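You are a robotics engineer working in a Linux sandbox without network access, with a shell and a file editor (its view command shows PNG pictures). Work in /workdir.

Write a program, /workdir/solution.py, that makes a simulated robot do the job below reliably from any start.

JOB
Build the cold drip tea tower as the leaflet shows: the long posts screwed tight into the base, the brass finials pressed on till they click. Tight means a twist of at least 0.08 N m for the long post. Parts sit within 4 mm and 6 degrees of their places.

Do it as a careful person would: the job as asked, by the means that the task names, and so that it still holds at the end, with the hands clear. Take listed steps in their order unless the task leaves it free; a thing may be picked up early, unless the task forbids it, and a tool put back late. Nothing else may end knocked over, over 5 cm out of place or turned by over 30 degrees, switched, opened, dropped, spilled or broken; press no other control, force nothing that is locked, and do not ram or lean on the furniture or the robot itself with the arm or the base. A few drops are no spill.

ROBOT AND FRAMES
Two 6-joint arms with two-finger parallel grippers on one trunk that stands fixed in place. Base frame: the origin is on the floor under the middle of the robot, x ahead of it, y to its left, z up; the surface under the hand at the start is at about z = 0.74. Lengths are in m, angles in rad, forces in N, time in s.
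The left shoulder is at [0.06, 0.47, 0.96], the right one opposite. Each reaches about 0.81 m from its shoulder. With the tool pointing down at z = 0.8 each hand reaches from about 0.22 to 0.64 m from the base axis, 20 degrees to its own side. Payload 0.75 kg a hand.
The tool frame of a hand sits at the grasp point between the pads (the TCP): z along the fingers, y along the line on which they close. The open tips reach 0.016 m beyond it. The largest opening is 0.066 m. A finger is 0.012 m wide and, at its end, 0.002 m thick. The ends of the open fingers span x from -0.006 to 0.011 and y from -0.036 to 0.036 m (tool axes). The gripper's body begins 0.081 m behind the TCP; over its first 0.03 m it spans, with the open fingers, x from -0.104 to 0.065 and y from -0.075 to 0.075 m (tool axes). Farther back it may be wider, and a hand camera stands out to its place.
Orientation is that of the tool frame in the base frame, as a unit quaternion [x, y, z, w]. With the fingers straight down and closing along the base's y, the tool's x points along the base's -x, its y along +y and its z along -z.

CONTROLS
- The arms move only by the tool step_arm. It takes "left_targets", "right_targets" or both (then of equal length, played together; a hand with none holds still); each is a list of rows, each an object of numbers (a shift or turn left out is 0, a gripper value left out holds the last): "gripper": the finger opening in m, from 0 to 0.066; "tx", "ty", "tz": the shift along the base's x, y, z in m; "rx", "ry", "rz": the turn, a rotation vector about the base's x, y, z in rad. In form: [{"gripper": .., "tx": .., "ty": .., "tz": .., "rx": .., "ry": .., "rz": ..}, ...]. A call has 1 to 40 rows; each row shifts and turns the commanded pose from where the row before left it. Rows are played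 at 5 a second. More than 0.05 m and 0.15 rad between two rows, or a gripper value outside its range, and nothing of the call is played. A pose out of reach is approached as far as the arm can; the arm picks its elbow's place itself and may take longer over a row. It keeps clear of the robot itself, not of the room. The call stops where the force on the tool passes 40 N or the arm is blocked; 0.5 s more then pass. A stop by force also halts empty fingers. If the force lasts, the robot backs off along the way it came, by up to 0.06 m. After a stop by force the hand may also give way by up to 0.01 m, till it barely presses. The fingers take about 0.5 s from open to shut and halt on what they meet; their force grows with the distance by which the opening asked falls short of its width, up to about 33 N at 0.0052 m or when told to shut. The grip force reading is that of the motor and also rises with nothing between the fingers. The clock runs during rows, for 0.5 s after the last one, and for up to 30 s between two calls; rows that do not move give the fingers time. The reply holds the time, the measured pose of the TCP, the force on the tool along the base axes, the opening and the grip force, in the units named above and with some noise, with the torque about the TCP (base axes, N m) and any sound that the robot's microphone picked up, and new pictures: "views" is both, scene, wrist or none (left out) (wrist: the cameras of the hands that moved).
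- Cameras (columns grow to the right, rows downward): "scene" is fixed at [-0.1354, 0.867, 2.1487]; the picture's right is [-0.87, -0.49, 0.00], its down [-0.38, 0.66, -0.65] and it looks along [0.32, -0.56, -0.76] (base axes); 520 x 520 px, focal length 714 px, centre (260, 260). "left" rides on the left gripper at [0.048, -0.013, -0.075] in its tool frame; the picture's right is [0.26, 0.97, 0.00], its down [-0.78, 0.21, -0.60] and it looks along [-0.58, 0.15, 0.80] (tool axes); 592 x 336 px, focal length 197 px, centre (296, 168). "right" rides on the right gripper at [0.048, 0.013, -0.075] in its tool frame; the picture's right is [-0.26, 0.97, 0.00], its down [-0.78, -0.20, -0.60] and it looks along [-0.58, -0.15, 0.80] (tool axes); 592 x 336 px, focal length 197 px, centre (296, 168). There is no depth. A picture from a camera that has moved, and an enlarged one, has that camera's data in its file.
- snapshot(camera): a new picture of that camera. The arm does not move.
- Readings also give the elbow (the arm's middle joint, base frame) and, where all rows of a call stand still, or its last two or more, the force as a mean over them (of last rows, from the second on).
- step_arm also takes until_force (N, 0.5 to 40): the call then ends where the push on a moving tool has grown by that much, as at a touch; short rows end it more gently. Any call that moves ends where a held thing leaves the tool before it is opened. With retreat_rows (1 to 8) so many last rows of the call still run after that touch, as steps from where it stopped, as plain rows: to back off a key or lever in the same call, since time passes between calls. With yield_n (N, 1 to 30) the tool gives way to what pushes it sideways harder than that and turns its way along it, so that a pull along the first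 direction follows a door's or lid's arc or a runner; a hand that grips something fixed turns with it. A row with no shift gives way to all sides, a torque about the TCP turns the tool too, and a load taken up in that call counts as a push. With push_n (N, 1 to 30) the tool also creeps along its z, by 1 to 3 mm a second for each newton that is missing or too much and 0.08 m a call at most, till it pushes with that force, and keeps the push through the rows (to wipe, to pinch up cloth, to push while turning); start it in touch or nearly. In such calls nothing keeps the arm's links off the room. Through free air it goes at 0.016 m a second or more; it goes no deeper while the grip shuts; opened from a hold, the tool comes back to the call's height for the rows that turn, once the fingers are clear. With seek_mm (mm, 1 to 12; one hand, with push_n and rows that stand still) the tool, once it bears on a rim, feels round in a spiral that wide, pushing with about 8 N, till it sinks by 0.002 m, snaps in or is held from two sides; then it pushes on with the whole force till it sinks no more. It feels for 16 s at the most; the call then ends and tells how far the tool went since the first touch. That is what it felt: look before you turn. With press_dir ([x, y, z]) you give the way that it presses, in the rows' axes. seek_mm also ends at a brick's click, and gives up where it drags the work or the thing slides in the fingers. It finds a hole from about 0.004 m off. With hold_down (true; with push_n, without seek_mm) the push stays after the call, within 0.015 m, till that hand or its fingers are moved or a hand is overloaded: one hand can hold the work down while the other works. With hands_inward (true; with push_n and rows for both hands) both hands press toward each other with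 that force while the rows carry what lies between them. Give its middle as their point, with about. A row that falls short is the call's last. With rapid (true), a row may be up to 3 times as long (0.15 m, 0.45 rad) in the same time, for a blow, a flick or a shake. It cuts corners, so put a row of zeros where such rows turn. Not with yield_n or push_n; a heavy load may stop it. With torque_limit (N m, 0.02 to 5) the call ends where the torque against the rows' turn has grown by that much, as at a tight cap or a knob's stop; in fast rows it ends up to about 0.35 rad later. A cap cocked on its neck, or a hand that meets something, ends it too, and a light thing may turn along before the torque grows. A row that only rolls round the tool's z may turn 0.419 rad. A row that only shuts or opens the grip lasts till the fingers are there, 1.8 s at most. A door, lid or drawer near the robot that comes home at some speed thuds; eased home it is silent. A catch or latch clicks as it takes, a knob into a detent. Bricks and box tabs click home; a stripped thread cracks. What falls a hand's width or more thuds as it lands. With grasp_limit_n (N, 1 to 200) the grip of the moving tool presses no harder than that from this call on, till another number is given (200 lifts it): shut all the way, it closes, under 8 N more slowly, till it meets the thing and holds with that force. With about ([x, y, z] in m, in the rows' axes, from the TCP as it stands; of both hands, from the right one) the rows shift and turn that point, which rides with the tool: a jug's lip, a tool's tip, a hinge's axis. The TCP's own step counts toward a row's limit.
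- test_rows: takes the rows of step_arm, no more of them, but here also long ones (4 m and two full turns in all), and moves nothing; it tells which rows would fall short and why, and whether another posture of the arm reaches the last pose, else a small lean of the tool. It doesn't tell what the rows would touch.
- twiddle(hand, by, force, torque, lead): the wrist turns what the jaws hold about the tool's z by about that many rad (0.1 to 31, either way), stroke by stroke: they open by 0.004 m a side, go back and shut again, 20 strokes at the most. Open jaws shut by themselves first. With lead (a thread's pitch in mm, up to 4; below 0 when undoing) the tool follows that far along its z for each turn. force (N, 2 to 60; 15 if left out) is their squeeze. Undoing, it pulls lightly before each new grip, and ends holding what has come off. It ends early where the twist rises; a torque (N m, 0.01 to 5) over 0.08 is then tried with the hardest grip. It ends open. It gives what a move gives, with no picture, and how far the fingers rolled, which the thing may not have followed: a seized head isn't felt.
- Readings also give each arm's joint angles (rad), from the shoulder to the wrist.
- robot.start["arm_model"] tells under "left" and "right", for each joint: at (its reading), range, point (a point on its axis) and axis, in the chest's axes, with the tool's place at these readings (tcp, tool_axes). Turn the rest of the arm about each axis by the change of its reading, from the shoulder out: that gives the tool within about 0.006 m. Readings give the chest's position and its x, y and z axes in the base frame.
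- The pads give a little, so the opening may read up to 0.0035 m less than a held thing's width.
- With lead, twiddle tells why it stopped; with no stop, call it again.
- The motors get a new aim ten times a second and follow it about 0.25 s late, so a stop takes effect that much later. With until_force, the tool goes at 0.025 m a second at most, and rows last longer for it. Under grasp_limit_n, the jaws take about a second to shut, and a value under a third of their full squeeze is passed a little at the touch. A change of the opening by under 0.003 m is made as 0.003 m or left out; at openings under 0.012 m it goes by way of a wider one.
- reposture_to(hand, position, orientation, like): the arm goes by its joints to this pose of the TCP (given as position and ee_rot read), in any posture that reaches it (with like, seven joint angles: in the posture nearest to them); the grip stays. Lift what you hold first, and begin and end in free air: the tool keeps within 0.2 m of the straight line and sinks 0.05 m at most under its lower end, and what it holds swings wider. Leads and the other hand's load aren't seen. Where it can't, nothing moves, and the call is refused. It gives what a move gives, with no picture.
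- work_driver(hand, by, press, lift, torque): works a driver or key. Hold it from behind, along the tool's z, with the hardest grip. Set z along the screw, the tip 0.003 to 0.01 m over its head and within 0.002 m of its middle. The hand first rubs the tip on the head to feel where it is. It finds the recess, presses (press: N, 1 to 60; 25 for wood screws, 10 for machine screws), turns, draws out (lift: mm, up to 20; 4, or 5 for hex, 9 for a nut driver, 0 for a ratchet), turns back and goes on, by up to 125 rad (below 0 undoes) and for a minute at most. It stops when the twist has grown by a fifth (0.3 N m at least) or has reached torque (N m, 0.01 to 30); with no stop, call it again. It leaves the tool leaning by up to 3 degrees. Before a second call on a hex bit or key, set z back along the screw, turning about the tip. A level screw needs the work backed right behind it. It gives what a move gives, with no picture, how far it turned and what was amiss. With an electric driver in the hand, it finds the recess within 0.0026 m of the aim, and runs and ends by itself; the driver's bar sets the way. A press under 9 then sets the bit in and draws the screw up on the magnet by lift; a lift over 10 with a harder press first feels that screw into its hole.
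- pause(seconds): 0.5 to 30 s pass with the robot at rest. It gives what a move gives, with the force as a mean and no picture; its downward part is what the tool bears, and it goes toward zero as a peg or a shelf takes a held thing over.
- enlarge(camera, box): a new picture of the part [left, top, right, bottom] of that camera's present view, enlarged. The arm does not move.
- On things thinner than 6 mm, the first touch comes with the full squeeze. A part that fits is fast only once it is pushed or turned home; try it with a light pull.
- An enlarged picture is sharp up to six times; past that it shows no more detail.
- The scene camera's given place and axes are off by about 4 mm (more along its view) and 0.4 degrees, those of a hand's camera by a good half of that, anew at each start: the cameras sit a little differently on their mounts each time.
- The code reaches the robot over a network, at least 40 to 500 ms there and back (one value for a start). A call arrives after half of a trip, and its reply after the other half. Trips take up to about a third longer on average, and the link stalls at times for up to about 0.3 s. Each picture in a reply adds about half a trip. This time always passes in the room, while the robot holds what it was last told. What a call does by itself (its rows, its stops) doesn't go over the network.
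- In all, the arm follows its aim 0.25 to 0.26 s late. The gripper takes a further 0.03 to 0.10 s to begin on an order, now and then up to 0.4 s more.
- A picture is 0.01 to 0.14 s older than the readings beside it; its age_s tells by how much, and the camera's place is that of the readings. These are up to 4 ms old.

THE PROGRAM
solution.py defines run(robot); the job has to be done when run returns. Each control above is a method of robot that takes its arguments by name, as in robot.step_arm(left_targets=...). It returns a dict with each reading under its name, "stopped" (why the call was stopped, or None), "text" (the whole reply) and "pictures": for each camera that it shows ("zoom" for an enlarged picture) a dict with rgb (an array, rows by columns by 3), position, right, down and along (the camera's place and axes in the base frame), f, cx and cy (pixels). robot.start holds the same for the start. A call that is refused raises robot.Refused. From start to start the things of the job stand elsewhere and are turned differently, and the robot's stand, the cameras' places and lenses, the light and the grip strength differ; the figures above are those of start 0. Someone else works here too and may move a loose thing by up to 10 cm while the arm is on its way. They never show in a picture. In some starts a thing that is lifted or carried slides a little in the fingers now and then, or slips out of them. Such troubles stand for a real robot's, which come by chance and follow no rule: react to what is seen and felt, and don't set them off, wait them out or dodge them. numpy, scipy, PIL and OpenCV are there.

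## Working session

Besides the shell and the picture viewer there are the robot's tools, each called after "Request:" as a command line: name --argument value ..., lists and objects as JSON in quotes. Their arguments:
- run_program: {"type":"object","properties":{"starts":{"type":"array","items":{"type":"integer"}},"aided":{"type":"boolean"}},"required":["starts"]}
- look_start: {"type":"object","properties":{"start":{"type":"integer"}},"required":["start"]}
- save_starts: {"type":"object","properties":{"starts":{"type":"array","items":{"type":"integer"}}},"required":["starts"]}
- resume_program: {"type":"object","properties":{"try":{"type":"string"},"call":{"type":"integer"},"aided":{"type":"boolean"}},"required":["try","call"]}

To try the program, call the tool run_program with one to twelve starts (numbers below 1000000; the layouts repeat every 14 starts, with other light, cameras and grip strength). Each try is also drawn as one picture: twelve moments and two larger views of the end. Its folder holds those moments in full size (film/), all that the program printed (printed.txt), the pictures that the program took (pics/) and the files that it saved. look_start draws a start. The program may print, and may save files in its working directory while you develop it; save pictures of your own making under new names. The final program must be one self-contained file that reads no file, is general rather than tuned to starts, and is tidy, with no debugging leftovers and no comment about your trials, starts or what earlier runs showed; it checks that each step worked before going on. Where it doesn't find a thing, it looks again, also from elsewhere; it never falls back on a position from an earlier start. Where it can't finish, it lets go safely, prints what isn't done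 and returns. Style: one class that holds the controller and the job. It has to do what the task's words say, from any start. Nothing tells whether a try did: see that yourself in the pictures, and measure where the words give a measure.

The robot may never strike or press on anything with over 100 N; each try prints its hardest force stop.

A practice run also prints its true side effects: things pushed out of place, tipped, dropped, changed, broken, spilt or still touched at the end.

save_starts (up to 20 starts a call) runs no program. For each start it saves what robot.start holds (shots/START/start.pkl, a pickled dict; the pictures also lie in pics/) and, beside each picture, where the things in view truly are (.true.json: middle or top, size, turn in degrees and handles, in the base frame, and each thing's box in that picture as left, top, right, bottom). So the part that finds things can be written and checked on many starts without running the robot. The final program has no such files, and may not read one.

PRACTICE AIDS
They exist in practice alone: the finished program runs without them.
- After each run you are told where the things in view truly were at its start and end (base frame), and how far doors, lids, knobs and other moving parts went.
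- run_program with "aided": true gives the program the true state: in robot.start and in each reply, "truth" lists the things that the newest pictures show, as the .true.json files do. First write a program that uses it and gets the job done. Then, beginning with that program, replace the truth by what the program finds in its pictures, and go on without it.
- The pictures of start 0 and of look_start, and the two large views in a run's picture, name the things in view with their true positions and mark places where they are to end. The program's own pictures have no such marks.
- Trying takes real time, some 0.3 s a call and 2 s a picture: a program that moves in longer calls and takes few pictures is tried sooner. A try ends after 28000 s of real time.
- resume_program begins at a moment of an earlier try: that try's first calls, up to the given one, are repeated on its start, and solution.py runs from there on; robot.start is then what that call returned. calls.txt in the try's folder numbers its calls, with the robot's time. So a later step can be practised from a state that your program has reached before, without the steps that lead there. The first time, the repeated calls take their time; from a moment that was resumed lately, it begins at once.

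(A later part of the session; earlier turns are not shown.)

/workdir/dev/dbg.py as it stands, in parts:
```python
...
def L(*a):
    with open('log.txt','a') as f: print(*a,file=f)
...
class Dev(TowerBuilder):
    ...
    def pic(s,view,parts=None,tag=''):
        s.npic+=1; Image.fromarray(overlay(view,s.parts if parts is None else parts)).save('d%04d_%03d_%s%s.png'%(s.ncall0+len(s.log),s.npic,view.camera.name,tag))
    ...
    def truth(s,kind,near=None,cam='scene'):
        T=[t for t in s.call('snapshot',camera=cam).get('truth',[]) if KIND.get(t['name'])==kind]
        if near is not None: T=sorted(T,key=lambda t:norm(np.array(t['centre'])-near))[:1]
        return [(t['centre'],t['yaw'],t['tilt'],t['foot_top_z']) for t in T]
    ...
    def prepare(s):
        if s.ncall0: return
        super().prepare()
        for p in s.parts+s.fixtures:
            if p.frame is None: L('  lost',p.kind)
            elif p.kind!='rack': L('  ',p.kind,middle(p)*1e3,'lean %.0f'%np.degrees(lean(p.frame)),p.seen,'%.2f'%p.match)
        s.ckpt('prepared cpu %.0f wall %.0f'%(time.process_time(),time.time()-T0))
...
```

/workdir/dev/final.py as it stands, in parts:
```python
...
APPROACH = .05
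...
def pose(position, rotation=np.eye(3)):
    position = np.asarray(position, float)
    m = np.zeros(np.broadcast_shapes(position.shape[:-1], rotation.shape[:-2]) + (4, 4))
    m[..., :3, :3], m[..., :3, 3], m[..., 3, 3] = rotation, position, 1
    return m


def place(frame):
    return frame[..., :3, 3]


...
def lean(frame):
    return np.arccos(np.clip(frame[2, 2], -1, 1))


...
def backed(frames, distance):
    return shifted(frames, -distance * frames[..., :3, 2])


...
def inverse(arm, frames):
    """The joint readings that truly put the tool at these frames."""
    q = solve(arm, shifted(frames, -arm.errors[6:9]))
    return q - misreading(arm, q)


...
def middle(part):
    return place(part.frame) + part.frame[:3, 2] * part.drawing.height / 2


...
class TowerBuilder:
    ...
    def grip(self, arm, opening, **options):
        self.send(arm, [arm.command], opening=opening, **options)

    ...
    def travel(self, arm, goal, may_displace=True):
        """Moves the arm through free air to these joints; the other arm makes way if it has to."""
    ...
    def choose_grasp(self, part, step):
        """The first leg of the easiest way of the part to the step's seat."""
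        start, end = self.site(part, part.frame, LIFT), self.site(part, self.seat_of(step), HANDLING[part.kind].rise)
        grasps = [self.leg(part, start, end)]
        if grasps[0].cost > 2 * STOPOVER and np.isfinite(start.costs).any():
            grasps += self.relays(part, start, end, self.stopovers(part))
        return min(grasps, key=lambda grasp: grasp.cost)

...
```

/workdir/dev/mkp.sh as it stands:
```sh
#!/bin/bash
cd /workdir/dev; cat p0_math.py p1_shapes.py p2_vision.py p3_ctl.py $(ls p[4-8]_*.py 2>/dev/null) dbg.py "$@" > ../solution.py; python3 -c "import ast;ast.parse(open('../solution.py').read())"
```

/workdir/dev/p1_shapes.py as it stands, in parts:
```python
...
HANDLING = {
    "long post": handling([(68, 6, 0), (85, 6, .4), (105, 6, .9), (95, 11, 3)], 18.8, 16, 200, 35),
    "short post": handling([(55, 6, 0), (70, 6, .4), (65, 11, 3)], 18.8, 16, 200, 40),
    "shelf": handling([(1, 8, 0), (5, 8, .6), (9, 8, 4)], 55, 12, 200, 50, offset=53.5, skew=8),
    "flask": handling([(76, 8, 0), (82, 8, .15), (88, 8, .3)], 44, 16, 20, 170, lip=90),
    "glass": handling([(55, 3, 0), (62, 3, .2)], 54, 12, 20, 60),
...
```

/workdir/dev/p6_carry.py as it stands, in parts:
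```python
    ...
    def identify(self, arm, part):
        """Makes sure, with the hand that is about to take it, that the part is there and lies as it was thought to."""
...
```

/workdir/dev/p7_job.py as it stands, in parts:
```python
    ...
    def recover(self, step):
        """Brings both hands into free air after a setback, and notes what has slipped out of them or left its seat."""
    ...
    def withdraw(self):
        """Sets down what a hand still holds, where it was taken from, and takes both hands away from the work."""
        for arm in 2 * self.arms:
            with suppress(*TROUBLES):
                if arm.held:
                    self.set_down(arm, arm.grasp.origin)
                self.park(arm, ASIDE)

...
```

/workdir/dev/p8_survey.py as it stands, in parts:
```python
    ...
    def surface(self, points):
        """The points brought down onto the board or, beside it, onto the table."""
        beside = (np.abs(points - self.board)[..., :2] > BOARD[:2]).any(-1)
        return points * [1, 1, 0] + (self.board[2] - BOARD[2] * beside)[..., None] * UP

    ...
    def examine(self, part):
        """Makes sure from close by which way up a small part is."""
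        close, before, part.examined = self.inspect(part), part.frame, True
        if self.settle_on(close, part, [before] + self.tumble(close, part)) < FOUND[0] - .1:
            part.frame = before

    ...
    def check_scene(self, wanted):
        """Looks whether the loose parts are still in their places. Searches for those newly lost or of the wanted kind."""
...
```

```bash
cd /workdir/dev; cat > e21.py <<'E'
def run(robot):
    b=Dev(robot)
    try:
        b.prepare()
        step=[s for s in b.steps if s.kind=='finial'][0]
        F=[p for p in b.parts if p.kind=='finial' and p.frame is not None]
        T=[t for t in robot.start['truth'] if 'finial' in t['name']]
        def rep(tag,p):
            L(tag,'mid',middle(p)*1e3,'lean %.0f'%np.degrees(lean(p.frame)),'axis',p.frame[:3,2]*100,'match %.2f/%d'%(p.match,p.seen),'examined',p.examined,b.truth('finial',middle(p)))
        F.sort(key=lambda p:-middle(p)[0])
        for k,p in enumerate(F[:2]):
            rep('== found',p)
            if k==0:
                eye=place(b.scene.frame); m=middle(p); mid=m+(eye-m)*(b.surface(m)[2]+.013-m[2])/(eye-m)[2]
                p.frame=pose(b.surface(mid)); rep('forced',p)
                for tries in range(4):
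                    try:
                        if p.lost: b.check_scene('finial'); rep('after search',p)
                        g=b.choose_grasp(p,step); L('grasp',g.arm.name,g.cost,g.final)
                        b.travel(g.arm, inverse(g.arm, backed(p.frame @ g.tool, APPROACH))); b.grip(g.arm,HANDLING['finial'].opening)
                        b.identify(g.arm,p); b.pic(b.last,[p],'id'); rep('identified',p); break
                    except Setback as e:
                        L('setback',e); b.pic(b.last,[p],'set'); rep('after',p); b.recover(step)
            else:
                b.examine(p); rep('examined',p)
        b.withdraw()
    except Exception:
        L(traceback.format_exc()[-1500:])
E
bash mkp.sh e21.py
```

```text
(no output)
```

Request:
run_program --starts '[109,95,81,25,107,93]' --aided true

```text
start 109: the program ran to its end; ended at 572 s after 201 calls; force stops 0; side effects: none; picture: runs/038_start109/film.png
truly, at the start (base frame, m): ring shelf middle [0.52, 0.315, 0.767], turned -90.0 degrees; ring shelf middle [0.34, 0.215, 0.767], turned -90.0 degrees; short post middle [0.47, -0.14, 0.802], turned -90.0 degrees; short post middle [0.47, -0.21, 0.802], turned -90.0 degrees; short post middle [0.47, -0.28, 0.802], turned -90.0 degrees; tea flask middle [0.282, -0.123, 0.795], turned 114.0 degrees; leaf glass middle [0.27, 0.006, 0.786], turned -51.0 degrees; water globe middle [0.295, -0.384, 0.813], turned -46.0 degrees; globe lid middle [0.575, -0.03, 0.765], turned -90.0 degrees; brass finial middle [0.493, 0.153, 0.763], turned -19.0 degrees; long post middle [0.565, -0.21, 0.836], turned 90.0 degrees; brass finial middle [0.671, 0.176, 0.753], turned -21.0 degrees; long post middle [0.565, -0.28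, 0.836], turned 90.0 degrees; brass finial middle [0.58, 0.055, 0.763], turned 90.0 degrees; tower base middle [0.435, 0.01, 0.761], turned -90.0 degrees; drip tower board middle [0.435, 0.01, 0.765], turned -90.0 degrees
truly, at the end (base frame, m): ring shelf middle [0.52, 0.315, 0.767], turned -90.0 degrees; ring shelf middle [0.34, 0.215, 0.767], turned -90.0 degrees; short post middle [0.47, -0.14, 0.802], turned -90.0 degrees; short post middle [0.47, -0.21, 0.802], turned -90.0 degrees; short post middle [0.47, -0.28, 0.802], turned -90.0 degrees; tea flask middle [0.282, -0.123, 0.795], turned 114.0 degrees; leaf glass middle [0.27, 0.006, 0.786], turned -51.0 degrees; water globe middle [0.295, -0.384, 0.813], turned -46.0 degrees; globe lid middle [0.575, -0.03, 0.765], turned -90.0 degrees; long post middle [0.565, -0.14, 0.836], turned 90.0 degrees; brass finial middle [0.493, 0.153, 0.763], turned -19.0 degrees; long post middle [0.565, -0.21, 0.836], turned 90.0 degrees; brass finial middle [0.671, 0.176, 0.753], turned -21.0 degrees; long post middle [0.565, -0.28, 0.836], turned 90.0 degrees; brass finial middle [0.58, 0.055, 0.763], turned 90.0 degrees

start 95: the program ran to its end; ended at 360 s after 121 calls; force stops 0; side effects: none; picture: runs/038_start95/film.png
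truly, at the start (base frame, m): ring shelf middle [0.52, 0.315, 0.767], turned -90.0 degrees; ring shelf middle [0.34, 0.215, 0.767], turned -90.0 degrees; short post middle [0.47, -0.14, 0.802], turned -90.0 degrees; short post middle [0.47, -0.21, 0.802], turned -90.0 degrees; short post middle [0.47, -0.28, 0.802], turned -90.0 degrees; tea flask middle [0.282, -0.123, 0.795], turned 114.0 degrees; leaf glass middle [0.27, 0.006, 0.786], turned -51.0 degrees; water globe middle [0.295, -0.384, 0.813], turned -46.0 degrees; globe lid middle [0.575, -0.03, 0.765], turned -90.0 degrees; long post middle [0.565, -0.14, 0.836], turned 90.0 degrees; brass finial middle [0.493, 0.153, 0.763], turned -19.0 degrees; long post middle [0.565, -0.21, 0.836], turned 90.0 degrees; brass finial middle [0.671, 0.176, 0.753], turned -21.0 degrees; long post middle [0.565, -0.28, 0.836], turned 90.0 degrees; brass finial middle [0.58, 0.055, 0.763], turned 90.0 degrees; tower base middle [0.435, 0.01, 0.761], turned -90.0 degrees
truly, at the end (base frame, m): ring shelf middle [0.52, 0.315, 0.767], turned -90.0 degrees; ring shelf middle [0.34, 0.215, 0.767], turned -90.0 degrees; short post middle [0.47, -0.14, 0.802], turned -90.0 degrees; short post middle [0.47, -0.21, 0.802], turned -90.0 degrees; short post middle [0.47, -0.28, 0.802], turned -90.0 degrees; tea flask middle [0.282, -0.123, 0.795], turned 114.0 degrees; leaf glass middle [0.27, 0.006, 0.786], turned -51.0 degrees; water globe middle [0.295, -0.384, 0.813], turned -46.0 degrees; globe lid middle [0.575, -0.03, 0.765], turned -90.0 degrees; long post middle [0.565, -0.14, 0.836], turned 90.0 degrees; brass finial middle [0.493, 0.153, 0.763], turned -19.0 degrees; long post middle [0.565, -0.21, 0.836], turned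 90.0 degrees; brass finial middle [0.671, 0.176, 0.753], turned -21.0 degrees; long post middle [0.565, -0.28, 0.836], turned 90.0 degrees; brass finial middle [0.58, 0.055, 0.763], turned 90.0 degrees

start 81: the program ran to its end; ended at 238 s after 103 calls; force stops 0; side effects: none; picture: runs/038_start81/film.png
truly, at the start (base frame, m): ring shelf middle [0.52, 0.315, 0.767], turned -90.0 degrees; ring shelf middle [0.34, 0.215, 0.767], turned -90.0 degrees; short post middle [0.47, -0.14, 0.802], turned -90.0 degrees; short post middle [0.47, -0.21, 0.802], turned -90.0 degrees; short post middle [0.47, -0.28, 0.802], turned -90.0 degrees; tea flask middle [0.282, -0.123, 0.795], turned 114.0 degrees; leaf glass middle [0.27, 0.006, 0.786], turned -51.0 degrees; water globe middle [0.295, -0.384, 0.813], turned -46.0 degrees; globe lid middle [0.575, -0.03, 0.765], turned -90.0 degrees; long post middle [0.565, -0.14, 0.836], turned 90.0 degrees; brass finial middle [0.493, 0.153, 0.763], turned -19.0 degrees; long post middle [0.565, -0.21, 0.836], turned 90.0 degrees; brass finial middle [0.671, 0.176, 0.753], turned -21.0 degrees; long post middle [0.565, -0.28, 0.836], turned 90.0 degrees; tower base middle [0.435, 0.01, 0.761], turned -90.0 degrees; drip tower board middle [0.435, 0.01, 0.765], turned -90.0 degrees
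truly, at the end (base frame, m): ring shelf middle [0.52, 0.315, 0.767], turned -90.0 degrees; ring shelf middle [0.34, 0.215, 0.767], turned -90.0 degrees; short post middle [0.47, -0.14, 0.802], turned -90.0 degrees; short post middle [0.47, -0.21, 0.802], turned -90.0 degrees; short post middle [0.47, -0.28, 0.802], turned -90.0 degrees; tea flask middle [0.282, -0.123, 0.795], turned 114.0 degrees; leaf glass middle [0.27, 0.006, 0.786], turned -51.0 degrees; water globe middle [0.295, -0.384, 0.813], turned -46.0 degrees; globe lid middle [0.575, -0.03, 0.765], turned -90.0 degrees; long post middle [0.565, -0.14, 0.836], turned 90.0 degrees; brass finial middle [0.493, 0.153, 0.763], turned -19.0 degrees; long post middle [0.565, -0.21, 0.836], turned 90.0 degrees; brass finial middle [0.671, 0.176, 0.753], turned -21.0 degrees; long post middle [0.565, -0.28, 0.836], turned 90.0 degrees; brass finial middle [0.58, 0.055, 0.763], turned 90.0 degrees

start 25: the program ran to its end; ended at 334 s after 121 calls; force stops 0; side effects: none; picture: runs/038_start25/film.png
truly, at the start (base frame, m): ring shelf middle [0.52, 0.315, 0.767], turned -90.0 degrees; ring shelf middle [0.34, 0.215, 0.767], turned -90.0 degrees; short post middle [0.47, -0.14, 0.802], turned -90.0 degrees; short post middle [0.47, -0.21, 0.802], turned -90.0 degrees; short post middle [0.47, -0.28, 0.802], turned -90.0 degrees; tea flask middle [0.282, -0.123, 0.795], turned 114.0 degrees; leaf glass middle [0.27, 0.006, 0.786], turned -51.0 degrees; water globe middle [0.295, -0.384, 0.813], turned -46.0 degrees; globe lid middle [0.575, -0.03, 0.765], turned -90.0 degrees; long post middle [0.565, -0.14, 0.836], turned 90.0 degrees; brass finial middle [0.493,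 0.153, 0.763], turned -19.0 degrees; long post middle [0.565, -0.21, 0.836], turned 90.0 degrees; brass finial middle [0.671, 0.176, 0.753], turned -21.0 degrees; long post middle [0.565, -0.28, 0.836], turned 90.0 degrees; brass finial middle [0.58, 0.055, 0.763], turned 90.0 degrees; tower base middle [0.435, 0.01, 0.761], turned -90.0 degrees
truly, at the end (base frame, m): ring shelf middle [0.52, 0.315, 0.767], turned -90.0 degrees; ring shelf middle [0.34, 0.215, 0.767], turned -90.0 degrees; short post middle [0.47, -0.14, 0.802], turned -90.0 degrees; short post middle [0.47, -0.21, 0.802], turned -90.0 degrees; short post middle [0.47, -0.28, 0.802], turned -90.0 degrees; tea flask middle [0.282, -0.123, 0.795], turned 114.0 degrees; leaf glass middle [0.27, 0.006, 0.786], turned -51.0 degrees; water globe middle [0.295, -0.384, 0.813], turned -46.0 degrees; globe lid middle [0.575, -0.03, 0.765], turned -90.0 degrees; long post middle [0.565, -0.14, 0.836], turned 90.0 degrees; brass finial middle [0.493, 0.153, 0.763], turned -19.0 degrees; long post middle [0.565, -0.21, 0.836], turned 90.0 degrees; brass finial middle [0.671, 0.176, 0.753], turned -21.0 degrees; long post middle [0.565, -0.28, 0.836], turned 90.0 degrees; brass finial middle [0.58, 0.055, 0.763], turned 90.0 degrees

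start 107: the program ran to its end; ended at 323 s after 116 calls; force stops 0; side effects: none; picture: runs/038_start107/film.png
truly, at the start (base frame, m): ring shelf middle [0.57, 0.365, 0.767], turned -90.0 degrees; ring shelf middle [0.39, 0.265, 0.767], turned -90.0 degrees; short post middle [0.52, -0.09, 0.802], turned -90.0 degrees; short post middle [0.52, -0.16, 0.802], turned -90.0 degrees; short post middle [0.52, -0.23, 0.802], turned -90.0 degrees; tea flask middle [0.32, -0.16, 0.795], turned 176.0 degrees; leaf glass middle [0.595, -0.328, 0.786], turned -42.0 degrees; water globe middle [0.45, -0.341, 0.813], turned -163.0 degrees; globe lid middle [0.321, 0.043, 0.765], turned -4.0 degrees; long post middle [0.615, -0.09, 0.836], turned 90.0 degrees; brass finial middle [0.701, 0.208, 0.751], turned -125.0 degrees; long post middle [0.615, -0.16, 0.836], turned 90.0 degrees; brass finial middle [0.454, 0.423, 0.763], turned 55.0 degrees; long post middle [0.615, -0.23, 0.836], turned 90.0 degrees; brass finial middle [0.63, 0.105, 0.763], turned 90.0 degrees; tower base middle [0.485, 0.06, 0.761], turned -90.0 degrees
truly, at the end (base frame, m): ring shelf middle [0.57, 0.365, 0.767], turned -90.0 degrees; ring shelf middle [0.39, 0.265, 0.767], turned -90.0 degrees; short post middle [0.52, -0.09, 0.802], turned -90.0 degrees; short post middle [0.52, -0.16, 0.802], turned -90.0 degrees; short post middle [0.52, -0.23, 0.802], turned -90.0 degrees; tea flask middle [0.32, -0.16, 0.795], turned 176.0 degrees; leaf glass middle [0.595, -0.328, 0.786], turned -42.0 degrees; water globe middle [0.45, -0.341, 0.813], turned -163.0 degrees; globe lid middle [0.321, 0.043, 0.765], turned -4.0 degrees; long post middle [0.615, -0.09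, 0.836], turned 90.0 degrees; brass finial middle [0.701, 0.208, 0.751], turned -125.0 degrees; long post middle [0.615, -0.16, 0.836], turned 90.0 degrees; brass finial middle [0.454, 0.423, 0.763], turned 55.0 degrees; long post middle [0.615, -0.23, 0.836], turned 90.0 degrees; brass finial middle [0.63, 0.105, 0.763], turned 90.0 degrees

start 93: the program ran to its end; ended at 371 s after 137 calls; force stops 0; side effects: none; picture: runs/038_start93/film.png
truly, at the start (base frame, m): ring shelf middle [0.57, 0.365, 0.767], turned -90.0 degrees; ring shelf middle [0.39, 0.265, 0.767], turned -90.0 degrees; short post middle [0.52, -0.09, 0.802], turned -90.0 degrees; short post middle [0.52, -0.16, 0.802], turned -90.0 degrees; short post middle [0.52, -0.23, 0.802], turned -90.0 degrees; tea flask middle [0.32, -0.16, 0.795], turned 176.0 degrees; leaf glass middle [0.595, -0.328, 0.786], turned -42.0 degrees; water globe middle [0.45, -0.341, 0.813], turned -163.0 degrees; globe lid middle [0.321, 0.043, 0.765], turned -4.0 degrees; long post middle [0.615, -0.09, 0.836], turned 90.0 degrees; brass finial middle [0.701, 0.208, 0.751], turned -125.0 degrees; long post middle [0.615, -0.16, 0.836], turned 90.0 degrees; brass finial middle [0.454, 0.423, 0.763], turned 55.0 degrees; long post middle [0.615, -0.23, 0.836], turned 90.0 degrees; brass finial middle [0.63, 0.105, 0.763], turned 90.0 degrees; tower base middle [0.485, 0.06, 0.761], turned -90.0 degrees
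truly, at the end (base frame, m): ring shelf middle [0.57, 0.365, 0.767], turned -90.0 degrees; ring shelf middle [0.39, 0.265, 0.767], turned -90.0 degrees; short post middle [0.52, -0.09, 0.802], turned -90.0 degrees; short post middle [0.52, -0.16, 0.802], turned -90.0 degrees; short post middle [0.52, -0.23, 0.802], turned -90.0 degrees; tea flask middle [0.32, -0.16, 0.795], turned 176.0 degrees; leaf glass middle [0.595, -0.328, 0.786], turned -42.0 degrees; water globe middle [0.45, -0.341, 0.813], turned -163.0 degrees; globe lid middle [0.321, 0.043, 0.765], turned -4.0 degrees; long post middle [0.615, -0.09, 0.836], turned 90.0 degrees; brass finial middle [0.701, 0.208, 0.751], turned -125.0 degrees; long post middle [0.615, -0.16, 0.836], turned 90.0 degrees; brass finial middle [0.454, 0.423, 0.763], turned 55.0 degrees; long post middle [0.615, -0.23, 0.836], turned 90.0 degrees; brass finial middle [0.63, 0.105, 0.763], turned 90.0 degrees
```

```bash
cd /workdir; cp dev/old/v12/final.py solution.py; for s in 109 95 81 25 107 93; do echo "--- $s"; grep -v "^   [a-z]" runs/038_start$s/log.txt | grep -v CKPT | cut -c1-260; done
```

```text
--- 109
!  search 63 t143 ['glass', 'globe', 'flask', 'lid', 'finial', 'finial', 'finial']
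  lost finial
== found mid [580.1  62.4 761.5] lean 0 axis [  0.   0. 100.] match 0.00/0 examined False [([0.58, 0.055, 0.763], 90.0, 0, [0.75, 0.776])]
forced mid [578.6  64.  763. ] lean 0 axis [  0.   0. 100.] match 0.00/0 examined False [([0.58, 0.055, 0.763], 90.0, 0, [0.75, 0.776])]
grasp left 0.470863961225546 True
   183 t525 finial 43 0.88 [-0.2 -3.4 -4.7 -0.4  0.6 -0. ] F [-1.1 -0.2  0. ] w66.0
identified mid [578.5  60.6 758.3] lean 0 axis [  0.1   0.  100. ] match 0.88/43 examined False [([0.58, 0.055, 0.763], 90.0, 0, [0.75, 0.776])]
== found mid [492.6 159.7 761.5] lean 0 axis [  0.   0. 100.] match 0.00/0 examined False [([0.493, 0.153, 0.763], -19.0, 0, [0.75, 0.776])]
examined mid [493.6 158.3 760.8] lean 0 axis [  0.   0. 100.] match 0.93/148 examined True [([0.493, 0.153, 0.763], -19.0, 0, [0.75, 0.776])]
--- 95
!  search 63 t159 ['glass', 'globe', 'flask', 'lid', 'finial', 'finial', 'finial']
== found mid [668.7 183.8 753.9] lean 143 axis [-60.5   1.7 -79.6] match 0.00/0 examined False [([0.671, 0.176, 0.753], -21.0, 143, [0.734, 0.772])]
forced mid [669.3 183.2 753. ] lean 0 axis [  0.   0. 100.] match 0.00/0 examined False [([0.671, 0.176, 0.753], -21.0, 143, [0.734, 0.772])]
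grasp left 0.5532868751197447 True
   83 t262 finial 41 0.54 [ 1.6 -1.1 -3.6  0.3 -0.1  0. ] F [ 0.4 -0.3 -0.8] w66.0
setback it was not clear how the finial lay
after mid [668.5 183.9 753.9] lean 143 axis [-60.6   1.8 -79.5] match 0.94/190 examined True [([0.671, 0.176, 0.753], -21.0, 143, [0.734, 0.772])]
grasp left 4.2473497369250826 True
   102 t311 finial 53 0.96 [-0.5 -2.2 -7.1 -1.2  5.7  3.1] F [ 0.7  0.6 -1.5] w66.0
identified mid [667.9 181.7 746.9] lean 142 axis [-61.1   1.5 -79.2] match 0.96/53 examined True [([0.671, 0.176, 0.753], -21.0, 143, [0.734, 0.772])]
== found mid [579.   61.4 762.1] lean 0 axis [  0.   0. 100.] match 0.00/0 examined False [([0.58, 0.055, 0.763], 90.0, 0, [0.75, 0.776])]
examined mid [578.4  60.2 759.4] lean 0 axis [  0.   0. 100.] match 0.90/109 examined True [([0.58, 0.055, 0.763], 90.0, 0, [0.75, 0.776])]
--- 81
!  search 63 t137 ['glass', 'globe', 'flask', 'lid', 'finial', 'finial', 'finial']
== found mid [674.6 184.3 750.8] lean 0 axis [  0.   0. 100.] match 0.00/0 examined False [([0.671, 0.176, 0.753], -21.0, 143, [0.734, 0.772])]
forced mid [673.2 185.5 753. ] lean 0 axis [  0.   0. 100.] match 0.00/0 examined False [([0.671, 0.176, 0.753], -21.0, 143, [0.734, 0.772])]
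grasp left 0.5575230994327341 True
   69 t176 finial 43 0.60 [10.9 -3.6  2.7  0.1 -0.1  0. ] F [-0.3 -0.9  1.1] w66.0
setback it was not clear how the finial lay
after mid [684.1 181.9 755.7] lean 0 axis [ -0.  -0. 100.] match 0.64/139 examined True [([0.671, 0.176, 0.753], -21.0, 143, [0.734, 0.772])]
grasp left 0.7777659008869959 True
   85 t197 finial 41 0.61 [ 5.4  0.1 -2.   0.1 -0.2 -0. ] F [ 0.5  0.1 -0.4] w66.0
identified mid [689.4 182.  753.7] lean 0 axis [ -0.  -0. 100.] match 0.61/41 examined True [([0.671, 0.176, 0.753], -21.0, 143, [0.734, 0.772])]
== found mid [579.7  62.  762.2] lean 0 axis [  0.   0. 100.] match 0.00/0 examined False [([0.493, 0.153, 0.763], -19.0, 0, [0.75, 0.776])]
examined mid [579.2  61.8 759.6] lean 0 axis [  0.   0. 100.] match 0.80/113 examined True [([0.58, 0.055, 0.763], 90.0, 0, [0.75, 0.776])]
--- 25
!  search 63 t147 ['glass', 'globe', 'flask', 'lid', 'finial', 'finial', 'finial']
== found mid [668.3 182.8 755.8] lean 143 axis [-60.6   2.2 -79.5] match 0.00/0 examined False [([0.671, 0.176, 0.753], -21.0, 143, [0.734, 0.772])]
forced mid [670.5 180.5 753. ] lean 0 axis [  0.   0. 100.] match 0.00/0 examined False [([0.671, 0.176, 0.753], -21.0, 143, [0.734, 0.772])]
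grasp left 0.5463004529479778 True
   83 t245 finial 43 0.53 [ 4.3  1.9 -6.5 -0.6  0.2 -0. ] F [ 0.  -0.2  0.3] w65.9
setback it was not clear how the finial lay
after mid [668.2 184.6 753.9] lean 143 axis [-60.8   1.9 -79.4] match 0.90/174 examined True [([0.671, 0.176, 0.753], -21.0, 143, [0.734, 0.772])]
grasp left 3.778087241056001 True
   102 t289 finial 53 0.94 [-0.7 -2.3 -6.2  0.2 -6.  -1. ] F [ 0.3  0.8 -0.8] w65.9
identified mid [667.6 182.3 747.7] lean 143 axis [-60.3   1.9 -79.7] match 0.94/53 examined True [([0.671, 0.176, 0.753], -21.0, 143, [0.734, 0.772])]
== found mid [578.1  62.4 762.4] lean 0 axis [  0.   0. 100.] match 0.00/0 examined False [([0.58, 0.055, 0.763], 90.0, 0, [0.75, 0.776])]
examined mid [579.8  60.1 760.2] lean 0 axis [  0.   0. 100.] match 0.90/128 examined True [([0.58, 0.055, 0.763], 90.0, 0, [0.75, 0.776])]
--- 107
!  search 63 t154 ['glass', 'globe', 'flask', 'lid', 'finial', 'finial', 'finial']
== found mid [698.9 201.7 753.8] lean 0 axis [  0.   0. 100.] match 0.00/0 examined False [([0.701, 0.208, 0.751], -125.0, 87, [0.736, 0.766])]
forced mid [699.4 202.7 753. ] lean 0 axis [  0.   0. 100.] match 0.00/0 examined False [([0.701, 0.208, 0.751], -125.0, 87, [0.736, 0.766])]
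grasp left 0.7157490342502142 True
   69 t194 finial 40 0.47 [ 6.9  2.   1.5 -0.3 -0.1  0. ] F [-0.8  0.1  0.4] w66.1
setback the finial is not where it was
after mid [699.4 202.7 753. ] lean 0 axis [  0.   0. 100.] match 0.47/40 examined False [([0.701, 0.208, 0.751], -125.0, 87, [0.736, 0.766])]
!  search 84 t218 ['finial']
after search mid [703.6 204.2 751.2] lean 87 axis [ 82.3 -56.6   5.4] match 0.47/40 examined False [([0.701, 0.208, 0.751], -125.0, 87, [0.736, 0.766])]
grasp left 10.62271215219437 False
   99 t281 finial 49 0.92 [ 3.4 -1.5  2.4 -4.1 -6.   0.7] F [ 0.   0.4 -0.2] w66.1
identified mid [707.  202.7 753.8] lean 87 axis [ 82.3 -56.5   6.1] match 0.92/49 examined False [([0.701, 0.208, 0.751], -125.0, 87, [0.736, 0.766])]
== found mid [632.  101.7 762.5] lean 0 axis [  0.   0. 100.] match 0.00/0 examined False [([0.63, 0.105, 0.763], 90.0, 0, [0.75, 0.776])]
examined mid [632.2 101.9 762.4] lean 0 axis [  0.   0. 100.] match 0.89/152 examined True [([0.63, 0.105, 0.763], 90.0, 0, [0.75, 0.776])]
--- 93
!  search 63 t138 ['glass', 'globe', 'flask', 'lid', 'finial', 'finial', 'finial']
== found mid [703.4 203.2 751.3] lean 87 axis [ 82.2 -56.7   5.8] match 0.00/0 examined False [([0.701, 0.208, 0.751], -125.0, 87, [0.736, 0.766])]
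forced mid [702.2 201.7 753. ] lean 0 axis [  0.   0. 100.] match 0.00/0 examined False [([0.701, 0.208, 0.751], -125.0, 87, [0.736, 0.766])]
grasp left 0.7416341158210398 True
   83 t238 finial 41 0.41 [ 6.4  1.6 -1.5 -0.1 -0.1 -0. ] F [-0.3 -0.3  0.3] w65.9
setback the finial is not where it was
after mid [702.2 201.7 753. ] lean 0 axis [  0.   0. 100.] match 0.41/41 examined False [([0.701, 0.208, 0.751], -125.0, 87, [0.736, 0.766])]
!  search 98 t258 ['flask', 'finial']
after search mid [703.6 203.6 751.3] lean 87 axis [ 82.3 -56.5   6. ] match 0.41/41 examined False [([0.701, 0.208, 0.751], -125.0, 87, [0.736, 0.766])]
grasp left 10.561880805040854 False
   120 t335 finial 51 0.96 [ 3.8 -0.2  1.5 -0.3 -0.4  3.3] F [ 0.6 -0.3  0. ] w65.9
identified mid [707.5 203.3 752.8] lean 87 axis [ 82.5 -56.3   6. ] match 0.96/51 examined False [([0.701, 0.208, 0.751], -125.0, 87, [0.736, 0.766])]
== found mid [632.5 101.4 762.1] lean 0 axis [  0.   0. 100.] match 0.00/0 examined False [([0.63, 0.105, 0.763], 90.0, 0, [0.75, 0.776])]
examined mid [632.9 101.9 761.8] lean 0 axis [  0.   0. 100.] match 0.89/148 examined True [([0.63, 0.105, 0.763], 90.0, 0, [0.75, 0.776])]
```

```bash
cd /workdir; ls runs/038_start81 runs/038_start81/pics | tr '\n' ' ' | cut -c1-2500; echo; cat dev/mont.py; sed -n 64,104p runs/038_start81/calls.txt | cut -c1-140
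```

```text
runs/038_start81: calls.txt ck_63.pkl d0078_001_leftset.png d0085_002_leftid.png film film.png log.txt pics printed.txt solution.py  runs/038_start81/pics: 000_left.json 000_left.png 000_right.json 000_right.png 000_scene.json 000_scene.png 009_zoom.json 009_zoom.png 010_zoom.json 010_zoom.png 011_zoom.json 011_zoom.png 012_zoom.json 012_zoom.png 017_left.json 017_left.png 021_left.json 021_left.png 025_left.json 025_left.png 029_left.json 029_left.png 032_left.json 032_left.png 036_left.json 036_left.png 040_left.json 040_left.png 044_left.json 044_left.png 050_right.json 050_right.png 054_right.json 054_right.png 058_right.json 058_right.png 062_right.json 062_right.png 065_right.json 065_right.png 069_right.json 069_right.png 073_right.json 073_right.png 077_right.json 077_right.png 080_scene.json 080_scene.png 081_scene.json 081_scene.png 085_zoom.json 085_zoom.png 086_zoom.json 086_zoom.png 091_zoom.json 091_zoom.png 094_zoom.json 094_zoom.png 095_zoom.json 095_zoom.png 096_scene.json 096_scene.png 102_zoom.json 102_zoom.png 103_scene.json 103_scene.png 104_scene.json 104_scene.png 105_zoom.json 105_zoom.png 109_zoom.json 109_zoom.png 113_zoom.json 113_zoom.png 116_zoom.json 116_zoom.png 117_scene.json 117_scene.png 

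import sys,numpy as np
from PIL import Image,ImageDraw
def mont(files,out,cols=3,scale=1.0,label=True):
    ims=[Image.open(f).convert('RGB') for f in files]
    if scale!=1: ims=[i.resize((int(i.width*scale),int(i.height*scale)),Image.LANCZOS) for i in ims]
    w=max(i.width for i in ims);h=max(i.height for i in ims)
    rows=(len(ims)+cols-1)//cols
    M=Image.new('RGB',(w*cols,h*rows))
    for k,(i,f) in enumerate(zip(ims,files)):
        M.paste(i,((k%cols)*w,(k//cols)*h))
        if label: ImageDraw.Draw(M).text(((k%cols)*w+3,(k//cols)*h+3),f.split('/')[-1],fill=(0,0,255))
    M.save(out)
if __name__=='__main__':
    mont(sys.argv[4:],sys.argv[1],int(sys.argv[2]),float(sys.argv[3]))
64 167.0 s snapshot
65 167.2 s snapshot
66 173.3 s step_arm
67 174.1 s reposture_to
68 175.5 s step_arm
69 175.6 s enlarge
70 175.9 s enlarge
71 180.5 s step_arm
72 181.3 s reposture_to
73 182.3 s step_arm
74 182.4 s enlarge
75 186.2 s step_arm
76 187.1 s reposture_to
77 187.2 s enlarge
78 187.4 s enlarge
79 190.4 s snapshot
80 191.3 s reposture_to
81 192.2 s reposture_to
82 195.5 s step_arm
83 196.4 s reposture_to
84 197.4 s step_arm
85 197.5 s enlarge
86 197.9 s snapshot
87 198.0 s snapshot
88 198.2 s enlarge
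89 205.2 s step_arm
90 206.0 s reposture_to
91 207.0 s step_arm
92 207.1 s enlarge
93 212.5 s step_arm
94 213.3 s reposture_to
95 213.4 s enlarge
96 219.2 s step_arm
97 220.0 s reposture_to
98 220.1 s enlarge
99 223.1 s snapshot
100 231.6 s step_arm
101 232.4 s reposture_to
102 237.3 s step_arm
103 238.1 s reposture_to
```

```bash
cd /workdir/runs/038_start81; python3 ../../dev/mont.py /tmp/m.png 3 0.9 pics/085_zoom.png pics/086_zoom.png pics/091_zoom.png pics/094_zoom.png pics/095_zoom.png d0078_001_leftset.png pics/102_zoom.png d0085_002_leftid.png
```

```text
(no output)
```

View /tmp/m.png

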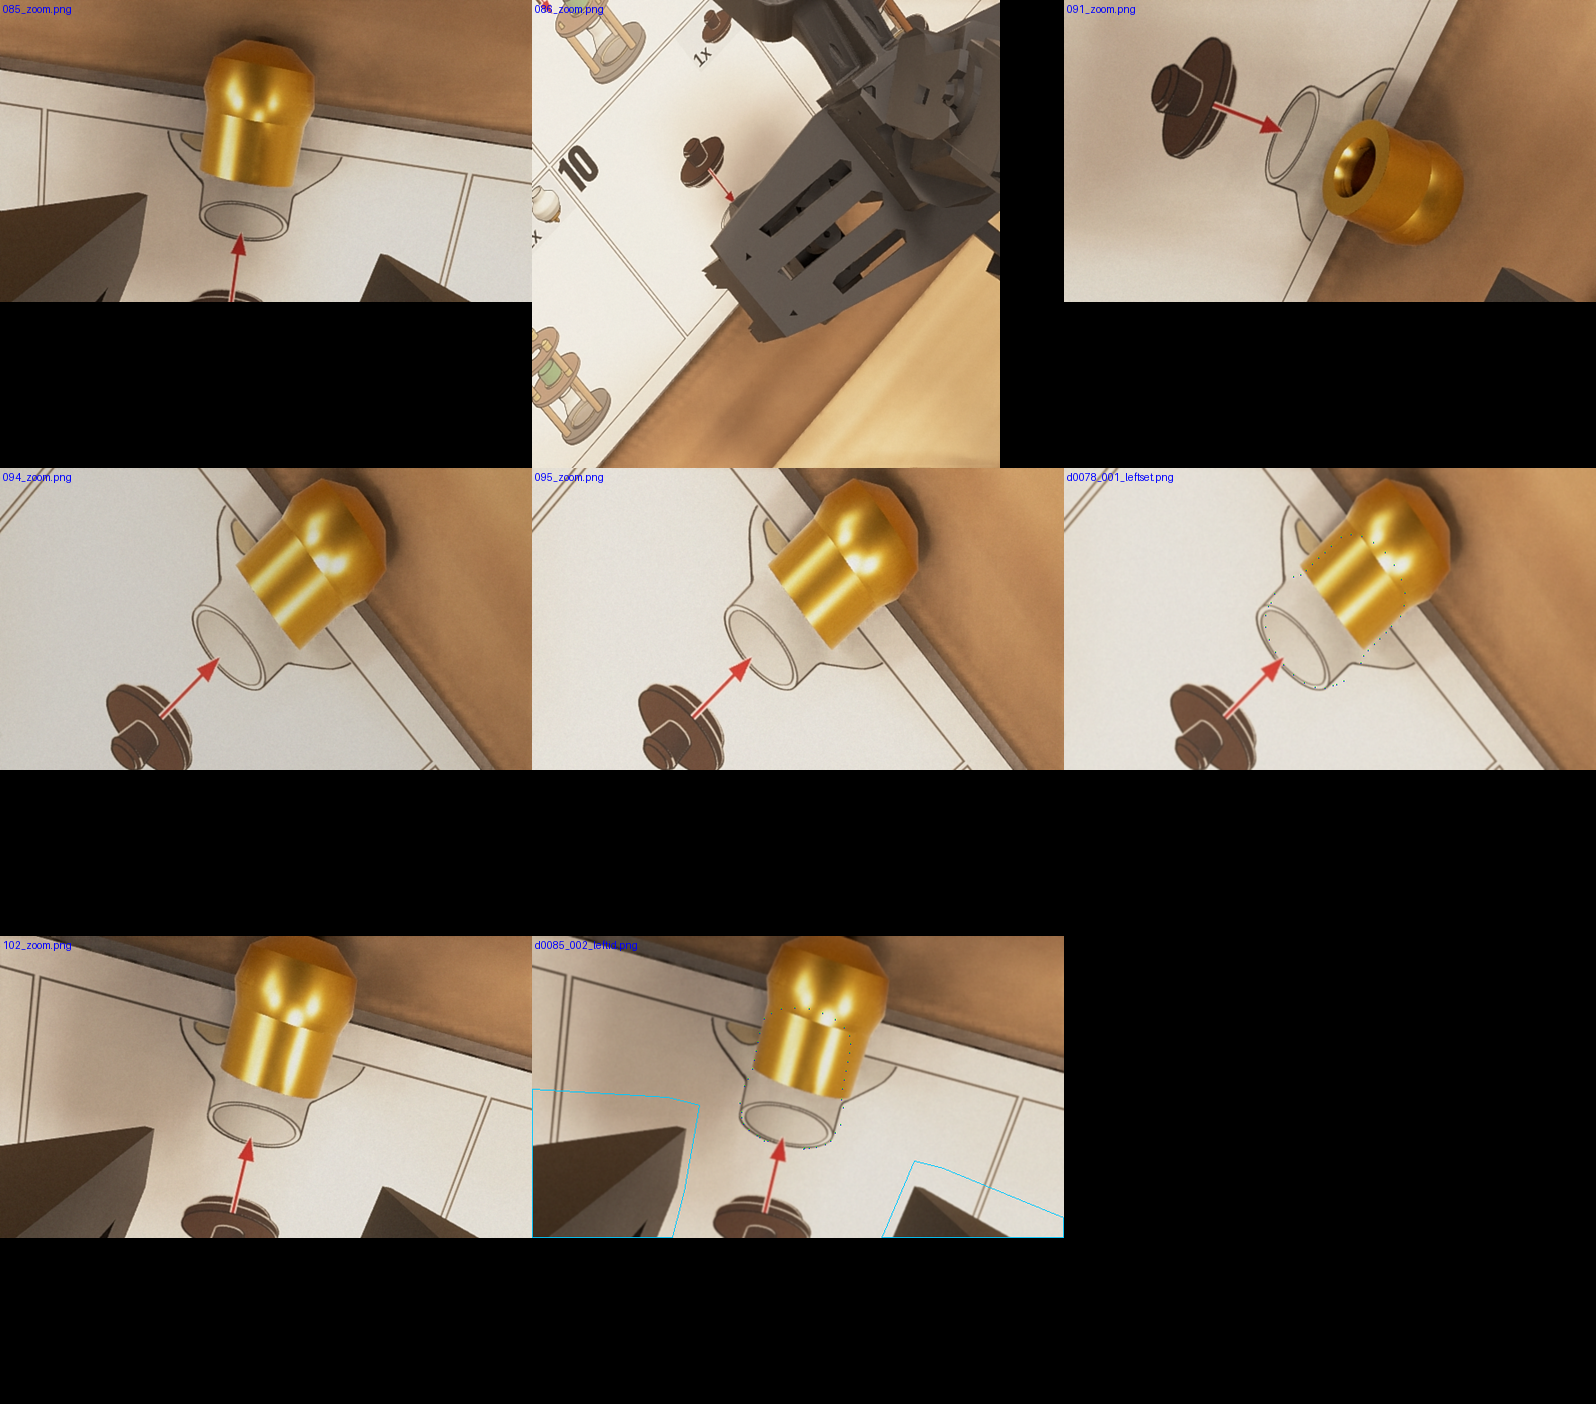

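```bash
cd /workdir/runs/038_start109; ls pics/*.png | tr '\n' ' ' | sed 's/pics\///g'; python3 ../../dev/mont.py /tmp/m.png 8 0.33 $(ls pics/*.png | sed -n '24,71p')
```

```text
000_left.png 000_right.png 000_scene.png 009_zoom.png 010_zoom.png 011_zoom.png 012_zoom.png 017_left.png 021_left.png 025_left.png 029_left.png 032_left.png 036_left.png 040_left.png 044_left.png 050_right.png 054_right.png 058_right.png 062_right.png 065_right.png 069_right.png 073_right.png 077_right.png 083_right.png 087_left.png 088_zoom.png 092_zoom.png 096_zoom.png 097_zoom.png 098_zoom.png 099_zoom.png 102_zoom.png 106_zoom.png 107_zoom.png 110_zoom.png 114_zoom.png 115_zoom.png 118_right.png 122_left.png 125_left.png 129_right.png 132_left.png 133_zoom.png 137_zoom.png 140_zoom.png 144_zoom.png 145_zoom.png 148_zoom.png 151_zoom.png 155_zoom.png 156_zoom.png 159_zoom.png 163_zoom.png 164_zoom.png 167_left.png 170_left.png 174_right.png 177_left.png 178_right.png 181_right.png 185_left.png 186_zoom.png 188_zoom.png 189_zoom.png 192_zoom.png 193_zoom.png 196_zoom.png 197_zoom.png 198_zoom.png 199_zoom.png 202_zoom.png 206_zoom.png 209_zoom.png 210_scene.png 211_scene.png 215_zoom.png 216_scene.png 217_scene.png 218_zoom.png 222_zoom.png 225_zoom.png 228_zoom.png 229_scene.png 
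```

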